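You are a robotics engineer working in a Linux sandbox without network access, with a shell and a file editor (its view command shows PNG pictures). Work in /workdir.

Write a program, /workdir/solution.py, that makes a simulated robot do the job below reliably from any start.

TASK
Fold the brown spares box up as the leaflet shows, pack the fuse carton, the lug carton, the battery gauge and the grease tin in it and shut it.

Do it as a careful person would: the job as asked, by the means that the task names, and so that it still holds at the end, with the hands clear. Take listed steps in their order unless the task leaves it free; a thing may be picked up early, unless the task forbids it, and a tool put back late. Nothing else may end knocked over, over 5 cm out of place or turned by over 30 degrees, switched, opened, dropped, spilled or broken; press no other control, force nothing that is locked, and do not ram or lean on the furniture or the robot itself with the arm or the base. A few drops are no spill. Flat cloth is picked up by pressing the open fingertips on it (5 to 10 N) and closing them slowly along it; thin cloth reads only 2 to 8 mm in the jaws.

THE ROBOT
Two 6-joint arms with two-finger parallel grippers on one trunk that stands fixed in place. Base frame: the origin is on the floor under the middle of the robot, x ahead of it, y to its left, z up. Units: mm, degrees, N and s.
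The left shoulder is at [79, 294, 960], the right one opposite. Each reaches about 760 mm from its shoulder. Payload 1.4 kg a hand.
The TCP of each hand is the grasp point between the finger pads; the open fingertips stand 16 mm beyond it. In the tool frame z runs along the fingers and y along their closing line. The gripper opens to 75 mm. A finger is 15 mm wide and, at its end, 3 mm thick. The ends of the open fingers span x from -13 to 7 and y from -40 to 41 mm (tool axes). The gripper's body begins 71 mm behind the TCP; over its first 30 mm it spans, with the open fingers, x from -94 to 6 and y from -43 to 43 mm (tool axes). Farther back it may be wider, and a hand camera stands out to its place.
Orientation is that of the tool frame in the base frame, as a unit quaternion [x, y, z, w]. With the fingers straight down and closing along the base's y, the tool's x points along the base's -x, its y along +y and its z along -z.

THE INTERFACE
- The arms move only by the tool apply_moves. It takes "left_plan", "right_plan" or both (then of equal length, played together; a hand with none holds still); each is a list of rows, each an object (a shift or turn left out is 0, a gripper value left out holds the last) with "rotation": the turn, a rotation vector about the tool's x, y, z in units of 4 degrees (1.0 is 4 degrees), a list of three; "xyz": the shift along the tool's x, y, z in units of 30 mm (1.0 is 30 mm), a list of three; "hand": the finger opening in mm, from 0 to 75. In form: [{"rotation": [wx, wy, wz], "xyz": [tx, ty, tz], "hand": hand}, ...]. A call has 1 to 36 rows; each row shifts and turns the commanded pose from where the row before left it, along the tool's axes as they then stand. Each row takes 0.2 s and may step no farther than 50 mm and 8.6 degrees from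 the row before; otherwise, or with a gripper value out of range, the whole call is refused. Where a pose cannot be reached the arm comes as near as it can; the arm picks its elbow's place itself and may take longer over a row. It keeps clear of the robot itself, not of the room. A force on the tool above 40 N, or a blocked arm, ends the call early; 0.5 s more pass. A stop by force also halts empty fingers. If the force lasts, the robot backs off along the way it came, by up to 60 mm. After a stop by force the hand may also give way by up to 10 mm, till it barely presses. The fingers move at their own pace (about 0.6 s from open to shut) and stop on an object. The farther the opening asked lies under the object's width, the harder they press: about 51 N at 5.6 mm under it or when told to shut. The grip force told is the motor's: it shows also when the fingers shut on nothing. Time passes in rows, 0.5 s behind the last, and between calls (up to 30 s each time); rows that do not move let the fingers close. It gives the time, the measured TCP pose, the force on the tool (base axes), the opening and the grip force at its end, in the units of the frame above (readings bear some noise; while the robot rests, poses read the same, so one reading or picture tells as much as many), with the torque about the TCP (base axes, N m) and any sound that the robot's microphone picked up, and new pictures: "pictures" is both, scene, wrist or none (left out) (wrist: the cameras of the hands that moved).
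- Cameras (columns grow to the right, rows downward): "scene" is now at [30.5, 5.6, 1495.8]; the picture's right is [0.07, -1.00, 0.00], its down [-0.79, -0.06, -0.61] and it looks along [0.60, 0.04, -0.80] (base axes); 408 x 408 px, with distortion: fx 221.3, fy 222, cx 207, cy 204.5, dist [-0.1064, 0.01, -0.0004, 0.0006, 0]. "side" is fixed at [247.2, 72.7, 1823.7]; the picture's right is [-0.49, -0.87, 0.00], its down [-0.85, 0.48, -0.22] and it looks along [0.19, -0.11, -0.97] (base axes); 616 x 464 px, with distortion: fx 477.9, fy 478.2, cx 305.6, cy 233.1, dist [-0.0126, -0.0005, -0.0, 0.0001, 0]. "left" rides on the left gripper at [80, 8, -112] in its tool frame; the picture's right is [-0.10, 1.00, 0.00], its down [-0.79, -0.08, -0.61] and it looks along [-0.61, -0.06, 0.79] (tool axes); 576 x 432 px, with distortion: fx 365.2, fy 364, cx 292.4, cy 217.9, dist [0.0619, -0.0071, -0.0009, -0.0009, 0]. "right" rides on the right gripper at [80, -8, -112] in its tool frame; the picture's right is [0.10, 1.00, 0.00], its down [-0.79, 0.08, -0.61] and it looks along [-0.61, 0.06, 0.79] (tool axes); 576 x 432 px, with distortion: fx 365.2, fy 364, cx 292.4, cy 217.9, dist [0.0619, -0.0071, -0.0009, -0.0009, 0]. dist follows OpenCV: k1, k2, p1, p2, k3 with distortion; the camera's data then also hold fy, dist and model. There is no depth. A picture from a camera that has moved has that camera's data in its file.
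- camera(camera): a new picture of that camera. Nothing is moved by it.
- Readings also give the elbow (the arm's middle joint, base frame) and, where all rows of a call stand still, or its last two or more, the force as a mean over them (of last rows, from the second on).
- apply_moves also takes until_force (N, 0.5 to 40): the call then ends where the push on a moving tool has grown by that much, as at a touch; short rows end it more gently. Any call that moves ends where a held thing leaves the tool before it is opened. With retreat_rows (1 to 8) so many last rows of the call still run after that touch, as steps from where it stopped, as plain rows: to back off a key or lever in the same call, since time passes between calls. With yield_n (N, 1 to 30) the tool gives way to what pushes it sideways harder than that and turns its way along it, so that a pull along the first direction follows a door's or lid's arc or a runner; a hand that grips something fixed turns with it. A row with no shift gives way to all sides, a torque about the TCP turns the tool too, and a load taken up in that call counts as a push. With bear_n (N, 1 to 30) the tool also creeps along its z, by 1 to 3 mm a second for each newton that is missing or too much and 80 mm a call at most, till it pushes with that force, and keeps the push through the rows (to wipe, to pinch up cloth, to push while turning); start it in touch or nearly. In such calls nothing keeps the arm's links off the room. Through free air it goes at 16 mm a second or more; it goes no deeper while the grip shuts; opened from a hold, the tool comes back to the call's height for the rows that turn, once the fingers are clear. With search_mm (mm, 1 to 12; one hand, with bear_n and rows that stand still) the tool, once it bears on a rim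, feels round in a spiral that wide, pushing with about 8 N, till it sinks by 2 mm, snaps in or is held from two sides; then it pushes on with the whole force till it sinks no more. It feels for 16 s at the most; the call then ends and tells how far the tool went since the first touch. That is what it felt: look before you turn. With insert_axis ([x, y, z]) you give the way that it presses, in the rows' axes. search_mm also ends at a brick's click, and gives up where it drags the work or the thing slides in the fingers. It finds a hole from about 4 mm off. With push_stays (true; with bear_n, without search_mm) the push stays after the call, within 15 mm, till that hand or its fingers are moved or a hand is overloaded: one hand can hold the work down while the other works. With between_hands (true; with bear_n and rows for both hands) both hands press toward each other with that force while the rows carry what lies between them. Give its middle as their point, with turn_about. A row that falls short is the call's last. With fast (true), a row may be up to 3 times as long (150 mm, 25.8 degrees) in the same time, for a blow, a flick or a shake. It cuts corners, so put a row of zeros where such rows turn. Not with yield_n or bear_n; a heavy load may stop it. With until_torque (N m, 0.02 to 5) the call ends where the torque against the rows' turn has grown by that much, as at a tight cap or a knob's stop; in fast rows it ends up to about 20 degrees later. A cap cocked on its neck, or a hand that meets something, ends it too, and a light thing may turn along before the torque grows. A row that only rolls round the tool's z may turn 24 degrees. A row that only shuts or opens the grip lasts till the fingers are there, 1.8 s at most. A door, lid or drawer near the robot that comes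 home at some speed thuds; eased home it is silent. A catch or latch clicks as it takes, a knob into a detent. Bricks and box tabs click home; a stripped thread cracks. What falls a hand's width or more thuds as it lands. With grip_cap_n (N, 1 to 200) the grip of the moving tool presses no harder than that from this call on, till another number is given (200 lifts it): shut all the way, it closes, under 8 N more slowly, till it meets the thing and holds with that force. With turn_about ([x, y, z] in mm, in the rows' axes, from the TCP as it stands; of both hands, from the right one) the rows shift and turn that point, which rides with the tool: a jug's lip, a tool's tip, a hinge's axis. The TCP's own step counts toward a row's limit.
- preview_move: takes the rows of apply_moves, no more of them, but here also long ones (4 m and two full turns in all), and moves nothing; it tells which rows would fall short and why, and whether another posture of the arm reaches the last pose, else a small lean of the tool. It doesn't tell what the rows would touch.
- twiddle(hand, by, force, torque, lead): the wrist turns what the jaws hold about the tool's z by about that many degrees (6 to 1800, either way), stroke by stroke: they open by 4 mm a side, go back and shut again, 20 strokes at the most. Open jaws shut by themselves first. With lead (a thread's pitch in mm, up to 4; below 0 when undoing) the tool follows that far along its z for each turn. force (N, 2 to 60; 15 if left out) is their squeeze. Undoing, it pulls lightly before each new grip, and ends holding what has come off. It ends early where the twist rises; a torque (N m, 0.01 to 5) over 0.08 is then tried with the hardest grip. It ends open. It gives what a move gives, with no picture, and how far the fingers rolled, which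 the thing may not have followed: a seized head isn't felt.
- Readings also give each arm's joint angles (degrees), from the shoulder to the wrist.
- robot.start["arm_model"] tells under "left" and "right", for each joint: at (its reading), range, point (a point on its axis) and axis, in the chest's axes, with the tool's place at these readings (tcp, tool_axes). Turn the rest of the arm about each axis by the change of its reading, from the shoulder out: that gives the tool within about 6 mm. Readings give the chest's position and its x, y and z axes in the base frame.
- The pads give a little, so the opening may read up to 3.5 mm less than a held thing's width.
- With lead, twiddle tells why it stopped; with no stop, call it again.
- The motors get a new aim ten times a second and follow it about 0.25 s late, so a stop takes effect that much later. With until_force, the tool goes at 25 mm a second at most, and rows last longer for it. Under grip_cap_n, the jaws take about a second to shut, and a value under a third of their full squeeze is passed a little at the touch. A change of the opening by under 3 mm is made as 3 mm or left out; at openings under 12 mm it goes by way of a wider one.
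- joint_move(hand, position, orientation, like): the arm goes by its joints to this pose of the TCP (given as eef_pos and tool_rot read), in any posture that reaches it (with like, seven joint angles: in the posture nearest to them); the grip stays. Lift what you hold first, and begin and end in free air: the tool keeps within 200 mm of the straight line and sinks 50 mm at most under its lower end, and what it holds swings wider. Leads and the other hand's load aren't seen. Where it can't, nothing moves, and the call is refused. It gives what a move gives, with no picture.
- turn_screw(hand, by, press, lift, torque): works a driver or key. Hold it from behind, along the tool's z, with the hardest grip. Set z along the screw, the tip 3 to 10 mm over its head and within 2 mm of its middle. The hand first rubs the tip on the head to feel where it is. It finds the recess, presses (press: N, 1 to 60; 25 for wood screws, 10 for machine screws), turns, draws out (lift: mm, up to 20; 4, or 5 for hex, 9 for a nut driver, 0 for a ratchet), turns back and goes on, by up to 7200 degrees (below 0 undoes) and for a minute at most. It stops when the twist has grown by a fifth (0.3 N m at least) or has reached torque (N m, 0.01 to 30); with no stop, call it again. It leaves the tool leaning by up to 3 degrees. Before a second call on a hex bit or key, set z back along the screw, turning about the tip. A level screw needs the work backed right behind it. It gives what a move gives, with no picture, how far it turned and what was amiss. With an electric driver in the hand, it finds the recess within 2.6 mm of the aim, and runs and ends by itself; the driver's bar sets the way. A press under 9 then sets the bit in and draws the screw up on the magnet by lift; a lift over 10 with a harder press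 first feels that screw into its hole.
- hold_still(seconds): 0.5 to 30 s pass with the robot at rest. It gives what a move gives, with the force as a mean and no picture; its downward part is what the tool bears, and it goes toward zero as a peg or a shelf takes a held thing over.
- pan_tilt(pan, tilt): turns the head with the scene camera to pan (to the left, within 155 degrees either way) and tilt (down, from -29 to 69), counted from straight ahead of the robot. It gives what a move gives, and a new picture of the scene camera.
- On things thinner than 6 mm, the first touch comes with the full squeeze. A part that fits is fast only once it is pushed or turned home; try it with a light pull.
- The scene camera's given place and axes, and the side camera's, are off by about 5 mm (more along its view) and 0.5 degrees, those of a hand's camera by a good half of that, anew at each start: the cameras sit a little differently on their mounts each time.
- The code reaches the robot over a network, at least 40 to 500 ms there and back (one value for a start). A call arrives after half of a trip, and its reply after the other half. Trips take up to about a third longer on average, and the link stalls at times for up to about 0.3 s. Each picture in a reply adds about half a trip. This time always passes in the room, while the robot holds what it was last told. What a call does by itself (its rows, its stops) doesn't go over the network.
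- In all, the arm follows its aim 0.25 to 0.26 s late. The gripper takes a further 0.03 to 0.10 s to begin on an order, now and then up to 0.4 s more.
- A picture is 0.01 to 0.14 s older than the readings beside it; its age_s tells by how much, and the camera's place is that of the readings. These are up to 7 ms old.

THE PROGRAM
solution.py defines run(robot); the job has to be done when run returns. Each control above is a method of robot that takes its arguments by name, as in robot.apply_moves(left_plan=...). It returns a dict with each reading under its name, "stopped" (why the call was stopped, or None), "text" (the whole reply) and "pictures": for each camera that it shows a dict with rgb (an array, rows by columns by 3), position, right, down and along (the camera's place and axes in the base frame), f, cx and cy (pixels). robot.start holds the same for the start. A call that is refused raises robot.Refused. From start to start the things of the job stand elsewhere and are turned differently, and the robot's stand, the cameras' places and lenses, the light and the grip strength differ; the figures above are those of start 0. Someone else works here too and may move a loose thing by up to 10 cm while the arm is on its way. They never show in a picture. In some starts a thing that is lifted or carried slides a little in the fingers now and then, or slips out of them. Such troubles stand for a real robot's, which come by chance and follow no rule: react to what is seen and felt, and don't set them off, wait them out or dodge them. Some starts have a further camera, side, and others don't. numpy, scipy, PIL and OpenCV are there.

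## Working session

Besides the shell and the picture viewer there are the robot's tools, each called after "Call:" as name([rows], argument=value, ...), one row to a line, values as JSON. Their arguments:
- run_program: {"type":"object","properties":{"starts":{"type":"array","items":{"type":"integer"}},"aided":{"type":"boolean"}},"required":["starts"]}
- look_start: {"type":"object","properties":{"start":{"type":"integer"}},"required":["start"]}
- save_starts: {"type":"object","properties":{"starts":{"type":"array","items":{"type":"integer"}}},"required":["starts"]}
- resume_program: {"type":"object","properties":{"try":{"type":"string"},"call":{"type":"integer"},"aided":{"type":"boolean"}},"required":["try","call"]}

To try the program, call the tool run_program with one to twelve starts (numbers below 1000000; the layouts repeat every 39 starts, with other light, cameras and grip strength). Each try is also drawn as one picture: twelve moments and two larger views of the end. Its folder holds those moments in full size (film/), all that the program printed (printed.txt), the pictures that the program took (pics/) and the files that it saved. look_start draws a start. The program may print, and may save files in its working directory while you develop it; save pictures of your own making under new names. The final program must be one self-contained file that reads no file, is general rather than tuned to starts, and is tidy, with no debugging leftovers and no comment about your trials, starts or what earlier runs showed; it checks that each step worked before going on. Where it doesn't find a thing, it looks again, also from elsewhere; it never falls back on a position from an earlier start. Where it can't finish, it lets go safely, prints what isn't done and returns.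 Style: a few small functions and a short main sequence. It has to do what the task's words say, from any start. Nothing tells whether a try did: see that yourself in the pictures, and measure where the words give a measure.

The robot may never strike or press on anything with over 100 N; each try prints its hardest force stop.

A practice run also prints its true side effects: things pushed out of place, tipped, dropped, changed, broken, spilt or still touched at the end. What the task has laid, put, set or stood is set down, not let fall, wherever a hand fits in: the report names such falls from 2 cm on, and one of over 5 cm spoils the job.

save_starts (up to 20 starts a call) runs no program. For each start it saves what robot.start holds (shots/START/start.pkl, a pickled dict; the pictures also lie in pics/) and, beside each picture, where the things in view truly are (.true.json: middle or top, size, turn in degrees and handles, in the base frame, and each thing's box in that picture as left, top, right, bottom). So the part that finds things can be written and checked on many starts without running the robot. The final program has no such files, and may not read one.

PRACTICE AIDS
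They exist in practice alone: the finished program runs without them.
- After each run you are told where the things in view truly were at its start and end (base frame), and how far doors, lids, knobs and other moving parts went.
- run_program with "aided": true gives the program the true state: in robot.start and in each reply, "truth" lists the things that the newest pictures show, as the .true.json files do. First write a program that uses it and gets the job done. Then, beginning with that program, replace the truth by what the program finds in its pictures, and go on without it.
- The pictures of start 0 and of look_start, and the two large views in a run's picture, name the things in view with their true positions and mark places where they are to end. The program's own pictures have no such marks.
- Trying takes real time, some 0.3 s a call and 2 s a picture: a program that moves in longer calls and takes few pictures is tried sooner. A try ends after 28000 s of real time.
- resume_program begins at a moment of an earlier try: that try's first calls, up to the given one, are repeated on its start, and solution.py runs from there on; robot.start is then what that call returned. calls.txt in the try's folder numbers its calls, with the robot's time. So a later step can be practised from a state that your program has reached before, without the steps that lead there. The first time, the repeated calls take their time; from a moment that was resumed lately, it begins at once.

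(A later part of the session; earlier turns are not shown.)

View /tmp/m.png

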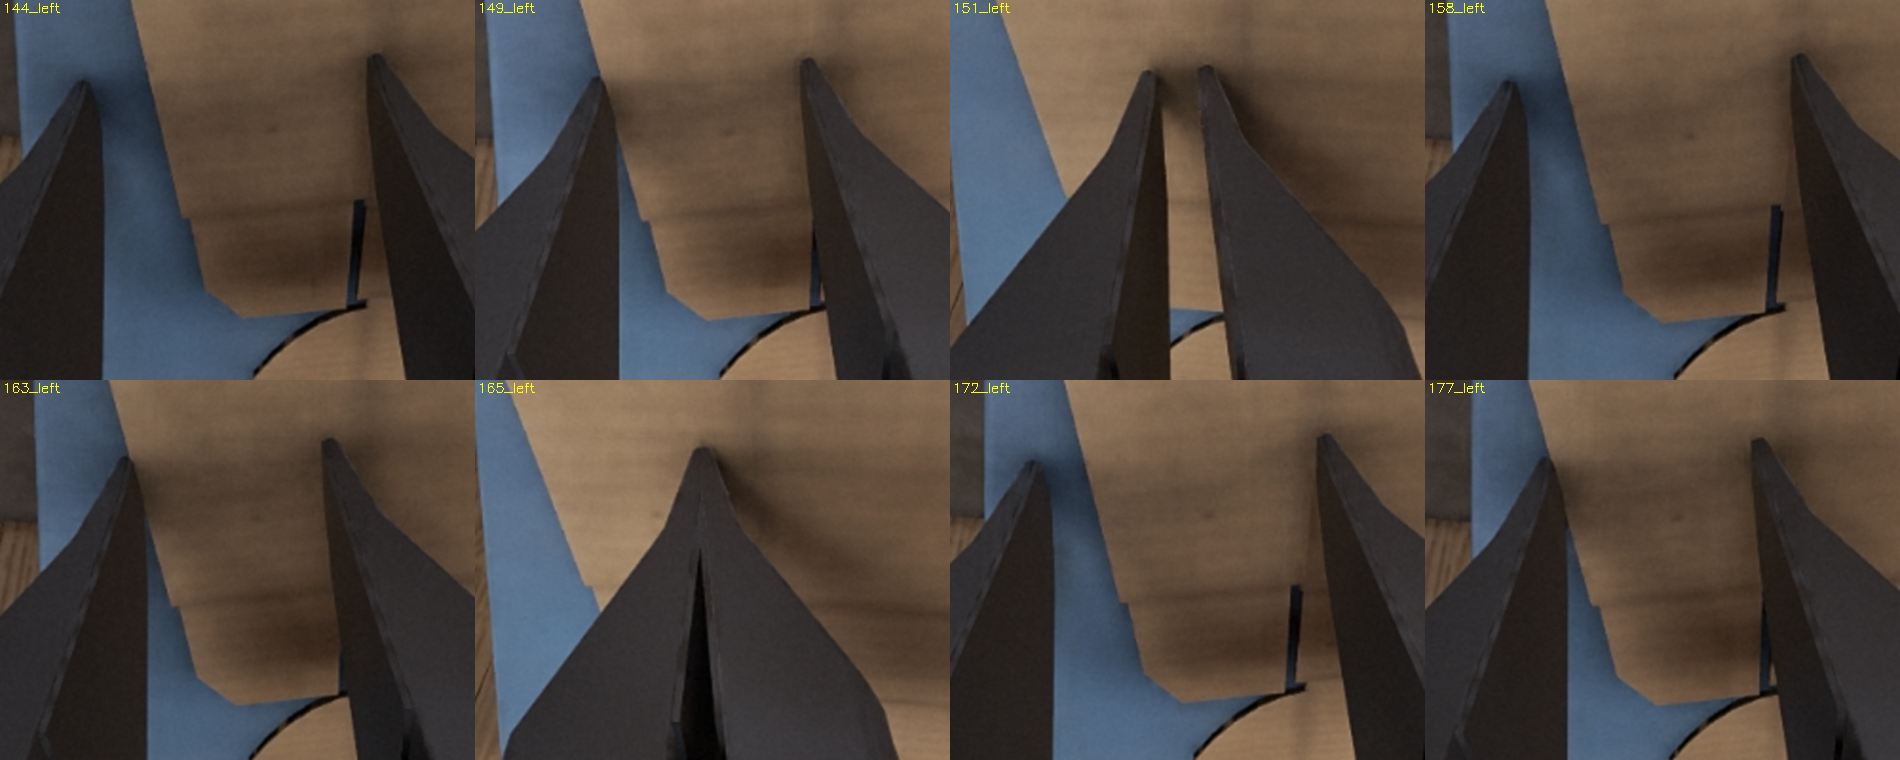

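```bash
cd /workdir && ls && wc -l src/* dev/*.py
```

```text
dev
old
pics
runs
shots
solution.py
src
start0
   177 src/a_geom.py
   153 src/b_arm.py
   125 src/c_box.py
   203 src/d_see.py
    62 src/e_find.py
   144 src/f_plan.py
    50 src/g_move.py
    71 src/h_cal.py
   326 src/i_fold.py
    54 src/k_work.py
     3 dev/S.py
    29 dev/avg.py
     4 dev/build.py
    78 dev/common.py
    36 dev/errfit.py
    25 dev/fitlog.py
    15 dev/fric.py
    79 dev/kin.py
    72 dev/lib.py
    16 dev/mont.py
    40 dev/o1.py
    26 dev/offcal.py
    18 dev/pl.py
    14 dev/prev.py
    29 dev/r2.py
    30 dev/r3.py
    20 dev/reach.py
    13 dev/rect.py
    18 dev/stiff.py
    10 dev/t1.py
     4 dev/t10.py
    29 dev/t11.py
     3 dev/t12.py
    15 dev/t13.py
     7 dev/t14.py
    22 dev/t15.py
    27 dev/t2.py
    18 dev/t3.py
    25 dev/t4.py
    20 dev/t5.py
     4 dev/t6.py
    16 dev/t7.py
     6 dev/t8.py
    18 dev/t9.py
    40 dev/tips.py
    24 dev/u.py
     7 dev/v1.py
    17 dev/v2.py
    22 dev/v3.py
   121 dev/vis.py
  2385 total
```

```bash
cd /workdir && cat src/a_geom.py src/b_arm.py
```

```text
import itertools

import cv2
import numpy as np
from scipy.optimize import least_squares
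from scipy.spatial.transform import Rotation

# ---------------------------------------------------------------- geometry

TABLE = 740.0
EX, EY, EZ = np.eye(3)
ZERO = np.zeros(3)
DOWN = np.diag([-1.0, 1.0, -1.0])


class Trouble(Exception):
    """A step that could not be done."""


def vec(*v):
    return np.array(v, float)


def norm(v):
    return np.sqrt((v * v).sum(-1))


def unit(v):
    return v / (norm(v)[..., None] + 1e-12)


def dot(a, b):
    return (a * b).sum(-1)


def cross(a, b):
    return a[..., (1, 2, 0)] * b[..., (2, 0, 1)] - a[..., (2, 0, 1)] * b[..., (1, 2, 0)]


def apply(R, v):
    return dot(R, np.asarray(v)[..., None, :])


def least(*values):
    return np.min(np.broadcast_arrays(*values), axis=0)


def sind(a):
    return np.sin(np.radians(a))


def cosd(a):
    return np.cos(np.radians(a))


def wrap(angle):
    return (angle + 180) % 360 - 180


def turned(w):
    """Rotation matrix of a rotation vector in degrees."""
    w = np.radians(np.asarray(w, float))
    if w.ndim == 1:
        return cv2.Rodrigues(w)[0]
    return Rotation.from_rotvec(w.reshape(-1, 3)).as_matrix().reshape(w.shape + (3,))


def turn_of(R):
    return np.degrees(Rotation.from_matrix(R).as_rotvec())


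def frame(z, x):
    z = unit(np.asarray(z, float))
    x = unit(x - np.dot(x, z) * z)
    return np.c_[x, cross(z, x), z]


# ---------------------------------------------------------------- arm model
# Joints: yaw, shoulder, elbow, wrist pitch, wrist yaw, roll (degrees, alike for both arms).
# These functions also take whole arrays of poses.

UPPER, FORE, CRANK = 263.9, 252.2, 13.8
LOWEST, HIGHEST = vec(-110, -60, 22, -88, -88, -118), vec(110, 118, 172, 88, 88, 118)
STIFFNESS = np.radians(vec(80, 80, 80, 10, 10, 10))
FRICTION = vec(.25, .83, .58, .43, .47, .4)
MASSES = np.triu(np.tile(vec(0, 1.47, .98, .47, .4, .65), (6, 1)))


def chain(root, q):
    """TCP place and axes, and each joint's place and axis."""
    yaw, lift, elbow, pitch, swing, roll = (q[..., i, None] for i in range(6))
    out, n = cosd(yaw) * EX + sind(yaw) * EY, cosd(yaw) * EY - sind(yaw) * EX
    upper, fore, d = (sind(a) * out + cosd(a) * EZ for a in (lift, lift + elbow - CRANK, lift + elbow + pitch))
    points = root + np.stack([0 * d, 20 * out, UPPER * upper, FORE * fore, 74 * d, 0 * d], -2).cumsum(-2)
    z, x0 = cosd(swing) * d + sind(swing) * n, cross(n, d)
    x = cosd(roll) * x0 + sind(roll) * cross(z, x0)
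    return (points[..., 4, :] + 166 * z + 44.5 * x, np.stack([x, cross(z, x), z], -1), points,
            np.stack([EZ + 0 * n, n, n, n, -x0, z], -2))


def joints(root, p, R):
    """Joint angles for a TCP pose; out of reach, the elbow's angle goes on below its limit."""
    x, z = R[..., 0], R[..., 2]
    w = p - 44.5 * x - 166 * z - root
    out = unit(w * (1, 1, 0))
    n = cross(EZ, out)
    d = unit(z - dot(z, n)[..., None] * n)
    r, h, x0 = dot(w - 74 * d, out) - 20, w[..., 2] - 74 * d[..., 2], cross(n, d)
    bend = (r * r + h * h - UPPER ** 2 - FORE ** 2) / (2 * UPPER * FORE)
    elbow = np.arccos(np.clip(bend, -1, 1)) - np.clip(bend - 1, 0, 1)
    lift = np.arctan2(r, h) - np.arctan2(FORE * np.sin(elbow), UPPER + FORE * np.cos(elbow))
    pitch = np.arctan2(dot(d, out), d[..., 2]) % (2 * np.pi)
    q = [np.arctan2(out[..., 1], out[..., 0]), lift, elbow, pitch - lift - elbow,
         np.arcsin(np.clip(dot(z, n), -1, 1)), np.arctan2(dot(x, cross(z, x0)), dot(x, x0))]
    return np.degrees(np.stack(q, -1)) + vec(0, 0, CRANK, -CRANK, 0, 0)


def joint_margin(q):
    return (np.minimum(q - LOWEST, HIGHEST - q) * vec(1, 1, .6, 1, 1, 1)).min(-1)


def weight_torque(links):
    _, R, P, axes = links
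    centres = np.concatenate([P[..., :1, :], (P[..., 1:4, :] + P[..., 2:5, :]) / 2,
                              P[..., 4:, :] + vec(10, 75)[:, None] * R[..., None, :, 2]], -2)
    return 9.81e-3 * cross(MASSES @ centres - MASSES.sum(1)[:, None] * P, axes)[..., 2]


def finger_balls():
    """One finger as balls (x, y outward from its pad, z, radius) in the tool frame."""
    balls = []
    for z, x0, x1, thick in ((13, -2, 3, 3), (0, -10, 3, 5), (-15, -19, 2, 8), (-32, -32, 0, 13),
                             (-48, -52, -2, 18), (-64, -84, -4, 22)):
        for x in np.linspace(x0, x1, max(2, int((x1 - x0) / 12) + 1)):
            r = thick * (1 - .6 * (x1 - x) / (x1 - x0 + 20)) / 2
            balls.append((x, r, z, r + 1))
    return np.array(balls)


FINGERS = np.vstack([finger_balls(), finger_balls() * vec(1, -1, 1, 1)])
PALM = np.array([(x, y, -82, 15) for x in (-82, -57, -32, -7) for y in (-32, 0, 32)]
                + [(-44.5, 0, z, 31) for z in (-110, -135, -160)]
                + [(80, 0, -112, 22), (50, 0, -114, 9), (25, 0, -115, 9), (0, 0, -116, 9), (-85, 0, -112, 20)])
HAND = np.vstack([FINGERS, PALM])
HAND_OUTLINE = np.array([(3, 2, 13, 3), (3, -2, 13, 3), (-82, 32, -82, 15), (-82, -32, -82, 15), (-7, 32, -82, 15),
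                         (-7, -32, -82, 15), (80, 0, -112, 22)])


def with_radii(centres, radii):
    return np.concatenate([centres, np.broadcast_to(radii, centres.shape[:-1])[..., None]], -1)


def hand_balls(p, R, opening, hand=HAND):
    spread = (np.sign(hand[:, 1]) * (hand[:, 2] > -70))[:, None] * EY * np.asarray(opening)[..., None, None] / 2
    return with_radii(p[..., None, :] + (hand[:, :3] + spread) @ np.swapaxes(R, -1, -2), hand[:, 3])


def arm_balls(links, opening, hand=HAND):
    """The hand, wrist and forearm as balls (x, y, z, radius)."""
    p, R, P, axes = links
    elbow, pitch, swing, m = P[..., 2, :], P[..., 3, :], P[..., 4, :], axes[..., 4, :]
    rest = [swing, swing + 40 * m, swing + 55 * m, pitch + 35 * m + (swing - pitch) / 3]
    rest += [pitch + (elbow - pitch) * t for t in ((0, .2, .4, .6, .8, 1) if hand is HAND else (0,))]
    radii = ([33, 33, 32, 28] + [38] * 6)[:len(rest)]
    return np.concatenate([hand_balls(p, R, opening, hand), with_radii(np.stack(rest, -2), radii)], -2)


def gap(balls, others):
    """How far each set of balls keeps from one other set."""
    a, b = balls[..., :3], others.reshape(-1, 4)
    far = np.sqrt(np.abs(dot(a, a)[..., None] + dot(b[:, :3], b[:, :3]) - 2 * a @ b[:, :3].T))
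    return ((far - b[:, 3]).min(-1, initial=999) - balls[..., 3]).min(-1)


def trunk_gap(balls):
    ahead, over = np.maximum(balls[..., 0] - 160, 0), np.maximum(abs(balls[..., 2] - 875) - 25, 0)
    return (np.hypot(ahead, over) - balls[..., 3]).min(-1)
# ---------------------------------------------------------------- arm control

TIP = vec(3, 0, 16)
FLEX = vec(0, .06, .2, .26, .25, .25)
BACKLASH = vec(.13, .07, .02, .05, .04, .07)
ROOTS = {'left': vec(60, 300, 960), 'right': vec(60, -300, 960)}
STILL = dict(xyz=[0, 0, 0])


class Step:
    """A true tool pose with its opening, and the force and moment (N m) that the tool is to exert there."""

    def __init__(self, p, R, opening, force=ZERO, moment=ZERO):
        self.p, self.R, self.opening, self.force, self.moment = self.parts = p, R, opening, force, moment

    def __getitem__(self, index):
        return Step(*(part[index] for part in self.parts))

    def tip(self, finger=0):
        """The end of one finger (-1 or 1 along the tool's y), or the middle between them."""
        return self.p + self.R @ (TIP + finger * (self.opening / 2 + HALF) * EY)

    def but(self, shift=ZERO, opening=None):
        """The step without its load, shifted or opened otherwise."""
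        return Step(self.p + shift, self.R, self.opening if opening is None else opening)

    def pushing(self, force, at=None, moment=ZERO):
        lever = ((self.tip() if at is None else at) - self.p) / 1000
        return Step(self.p, self.R, self.opening, self.force + force, self.moment + moment + cross(lever, force))


def stack(steps):
    return Step(*(np.array(part, float) for part in zip(*(step.parts for step in steps))))


def with_tip(point, R, opening, finger=0):
    return Step(point - Step(ZERO, R, opening).tip(finger), R, opening)


class Arm:
    """One arm, driven in true poses: its joint offsets, give and friction are allowed for."""

    def __init__(self, robot, side):
        self.robot, self.side, self.root = robot, side, ROOTS[side]
        self.offset, self.flex, self.mount = np.zeros(6), FLEX.copy(), np.zeros(6)
        self.droop, self.slack = np.zeros(6), np.zeros(6)
        self.home = Step(self.root * vec(0, 1.6, 1) + vec(250, 0, 20), DOWN, 75)
        self.read(robot.start)
        self.rebase()
        self.told, self.grip, self.gains = min(self.width, 75.0), 0, 1
        view = View(robot.start['pictures'][side])
        self.camera = self.R.T @ view.R, self.R.T @ (view.t - self.p)

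    def read(self, reply):
        self.reply, self.p = reply, np.array(reply[self.side + '_eef_pos'])
        self.R = Rotation.from_quat(reply[self.side + '_tool_rot']).as_matrix()
        self.width = reply[self.side + '_gripper_width']
        self.q = joints(ROOTS[self.side], self.p, self.R)

    def rebase(self):
        """Carry on from the measured pose, as the robot does after a stop."""
        self.sent, self.aim, self.wish, self.torque = (self.p, self.R), self.q, self.q, np.zeros(6)
        self.step = self.pose()

    def joint_error(self, q, torque, slack):
        load = weight_torque(chain(ZERO, q)) - .55 * torque
        return self.offset + self.flex * load + .07 * np.tanh(load / .1) - BACKLASH * slack

    def pose(self):
        return Step(*chain(self.root, self.q + self.joint_error(self.q, self.torque, self.slack))[:2], self.width)

    def angles(self, step):
        return joints(self.root, step.p, step.R)

    def load(self, step):
        p, _, points, axes = chain(self.root, self.angles(step))
        return dot(axes, cross(p[..., None, :] - points, step.force[..., None, :]) / 1000 + step.moment[..., None, :])

    def aims(self, step):
        """The joint angles that the motors are told for a step."""
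        q, torque = self.angles(step), self.load(step)
        return q - self.joint_error(q, torque, 0) + torque / STIFFNESS

    def balls(self, step, hand=HAND):
        return arm_balls(chain(self.root, self.angles(step)), step.opening, hand)

    def aimed_balls(self, step):
        """Where the robot believes that it is sending the arm."""
        return arm_balls(chain(ROOTS[self.side], self.aims(step)), step.opening)

    def rows(self, q, torque, opening):
        """Rows that bring the true joint angles to q while the joints exert this torque."""
        wish = q - self.joint_error(q, torque, 0)
        aim = wish + torque / STIFFNESS
        self.slack = np.clip(self.slack + (aim - self.aim) / .1, -1, 1)
        self.aim, self.torque, self.wish = aim, torque, wish + BACKLASH * self.slack
        told = np.clip(aim + (FRICTION + BACKLASH) * self.slack - self.droop, LOWEST + .5, HIGHEST - .5)
        (p0, R0), (p, R) = self.sent, chain(ROOTS[self.side], told)[:2]
        self.sent, w = (p, R), turn_of(R0.T @ R)
        if self.grip:
            self.told = 0.0
        elif abs(opening - self.told) >= 3.05:
            self.told = float(np.clip(opening, 0, 75))
        n = int(max(norm(p - p0) / 48, norm(w) / 8.4)) + 1
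        return [dict(xyz=((R0 @ turned(w * i / n)).T @ (p - p0) / n / 30).tolist(), rotation=(w / n / 4).tolist(),
                     hand=self.told) for i in range(n)]

    def plan(self, step, pace):
        """Rows along a straight line to a step; pace is in mm a row."""
        a, self.step, rows = self.step, step, []
        w, t0, t1 = turn_of(step.R @ a.R.T), self.torque, self.load(step)
        n = int(max(norm(step.tip() - a.tip()), 4.5 * norm(w), 3 * abs(t1 - t0).max()) / pace) + 1
        for s in np.arange(1, n + 1) / n:
            between = with_tip(a.tip() + s * (step.tip() - a.tip()), turned(s * w) @ a.R, 0)
            rows += self.rows(self.angles(between), t0 + s * (t1 - t0), a.opening + s * (step.opening - a.opening))
        return rows

    def go(self, *steps, pace=12):
        play({self: steps}, pace)

    def wait(self, rows=4):
        send({self: self.plan(self.step, 12) + [STILL] * rows})


def send(plans):
    """Play rows for one or both arms and let them come to rest."""
    robot, count = next(iter(plans)).robot, max(map(len, plans.values())) + 2
    for i in range(0, count, 36):
        n = min(36, count - i)
        rows = {arm.side + '_plan': (r[i:i + n] + [STILL] * n)[:n] for arm, r in plans.items()}
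        try:
            reply = robot.apply_moves(pictures='none', grip_cap_n=max(arm.grip for arm in plans) or 200, **rows)
            ended = reply['stopped'] or 'out of reach' in reply['text'] and 'out of reach'
        except robot.Refused as refusal:
            reply, ended = robot.hold_still(seconds=.5), str(refusal)
        for arm in plans:
            arm.read(reply)
            if ended:
                arm.rebase()
        if ended:
            raise Trouble('a move was cut short: ' + ended)


def play(paths, pace=12):
    """Move arms through their steps, in time with each other."""
    plans = {arm: [] for arm in paths}
    for steps in zip(*paths.values()):
        for arm, step in zip(paths, steps):
            plans[arm] += arm.plan(step, pace)
        count = max(map(len, plans.values()))
        for rows in plans.values():
            rows += [STILL] * (count - len(rows))
    send(plans)
```

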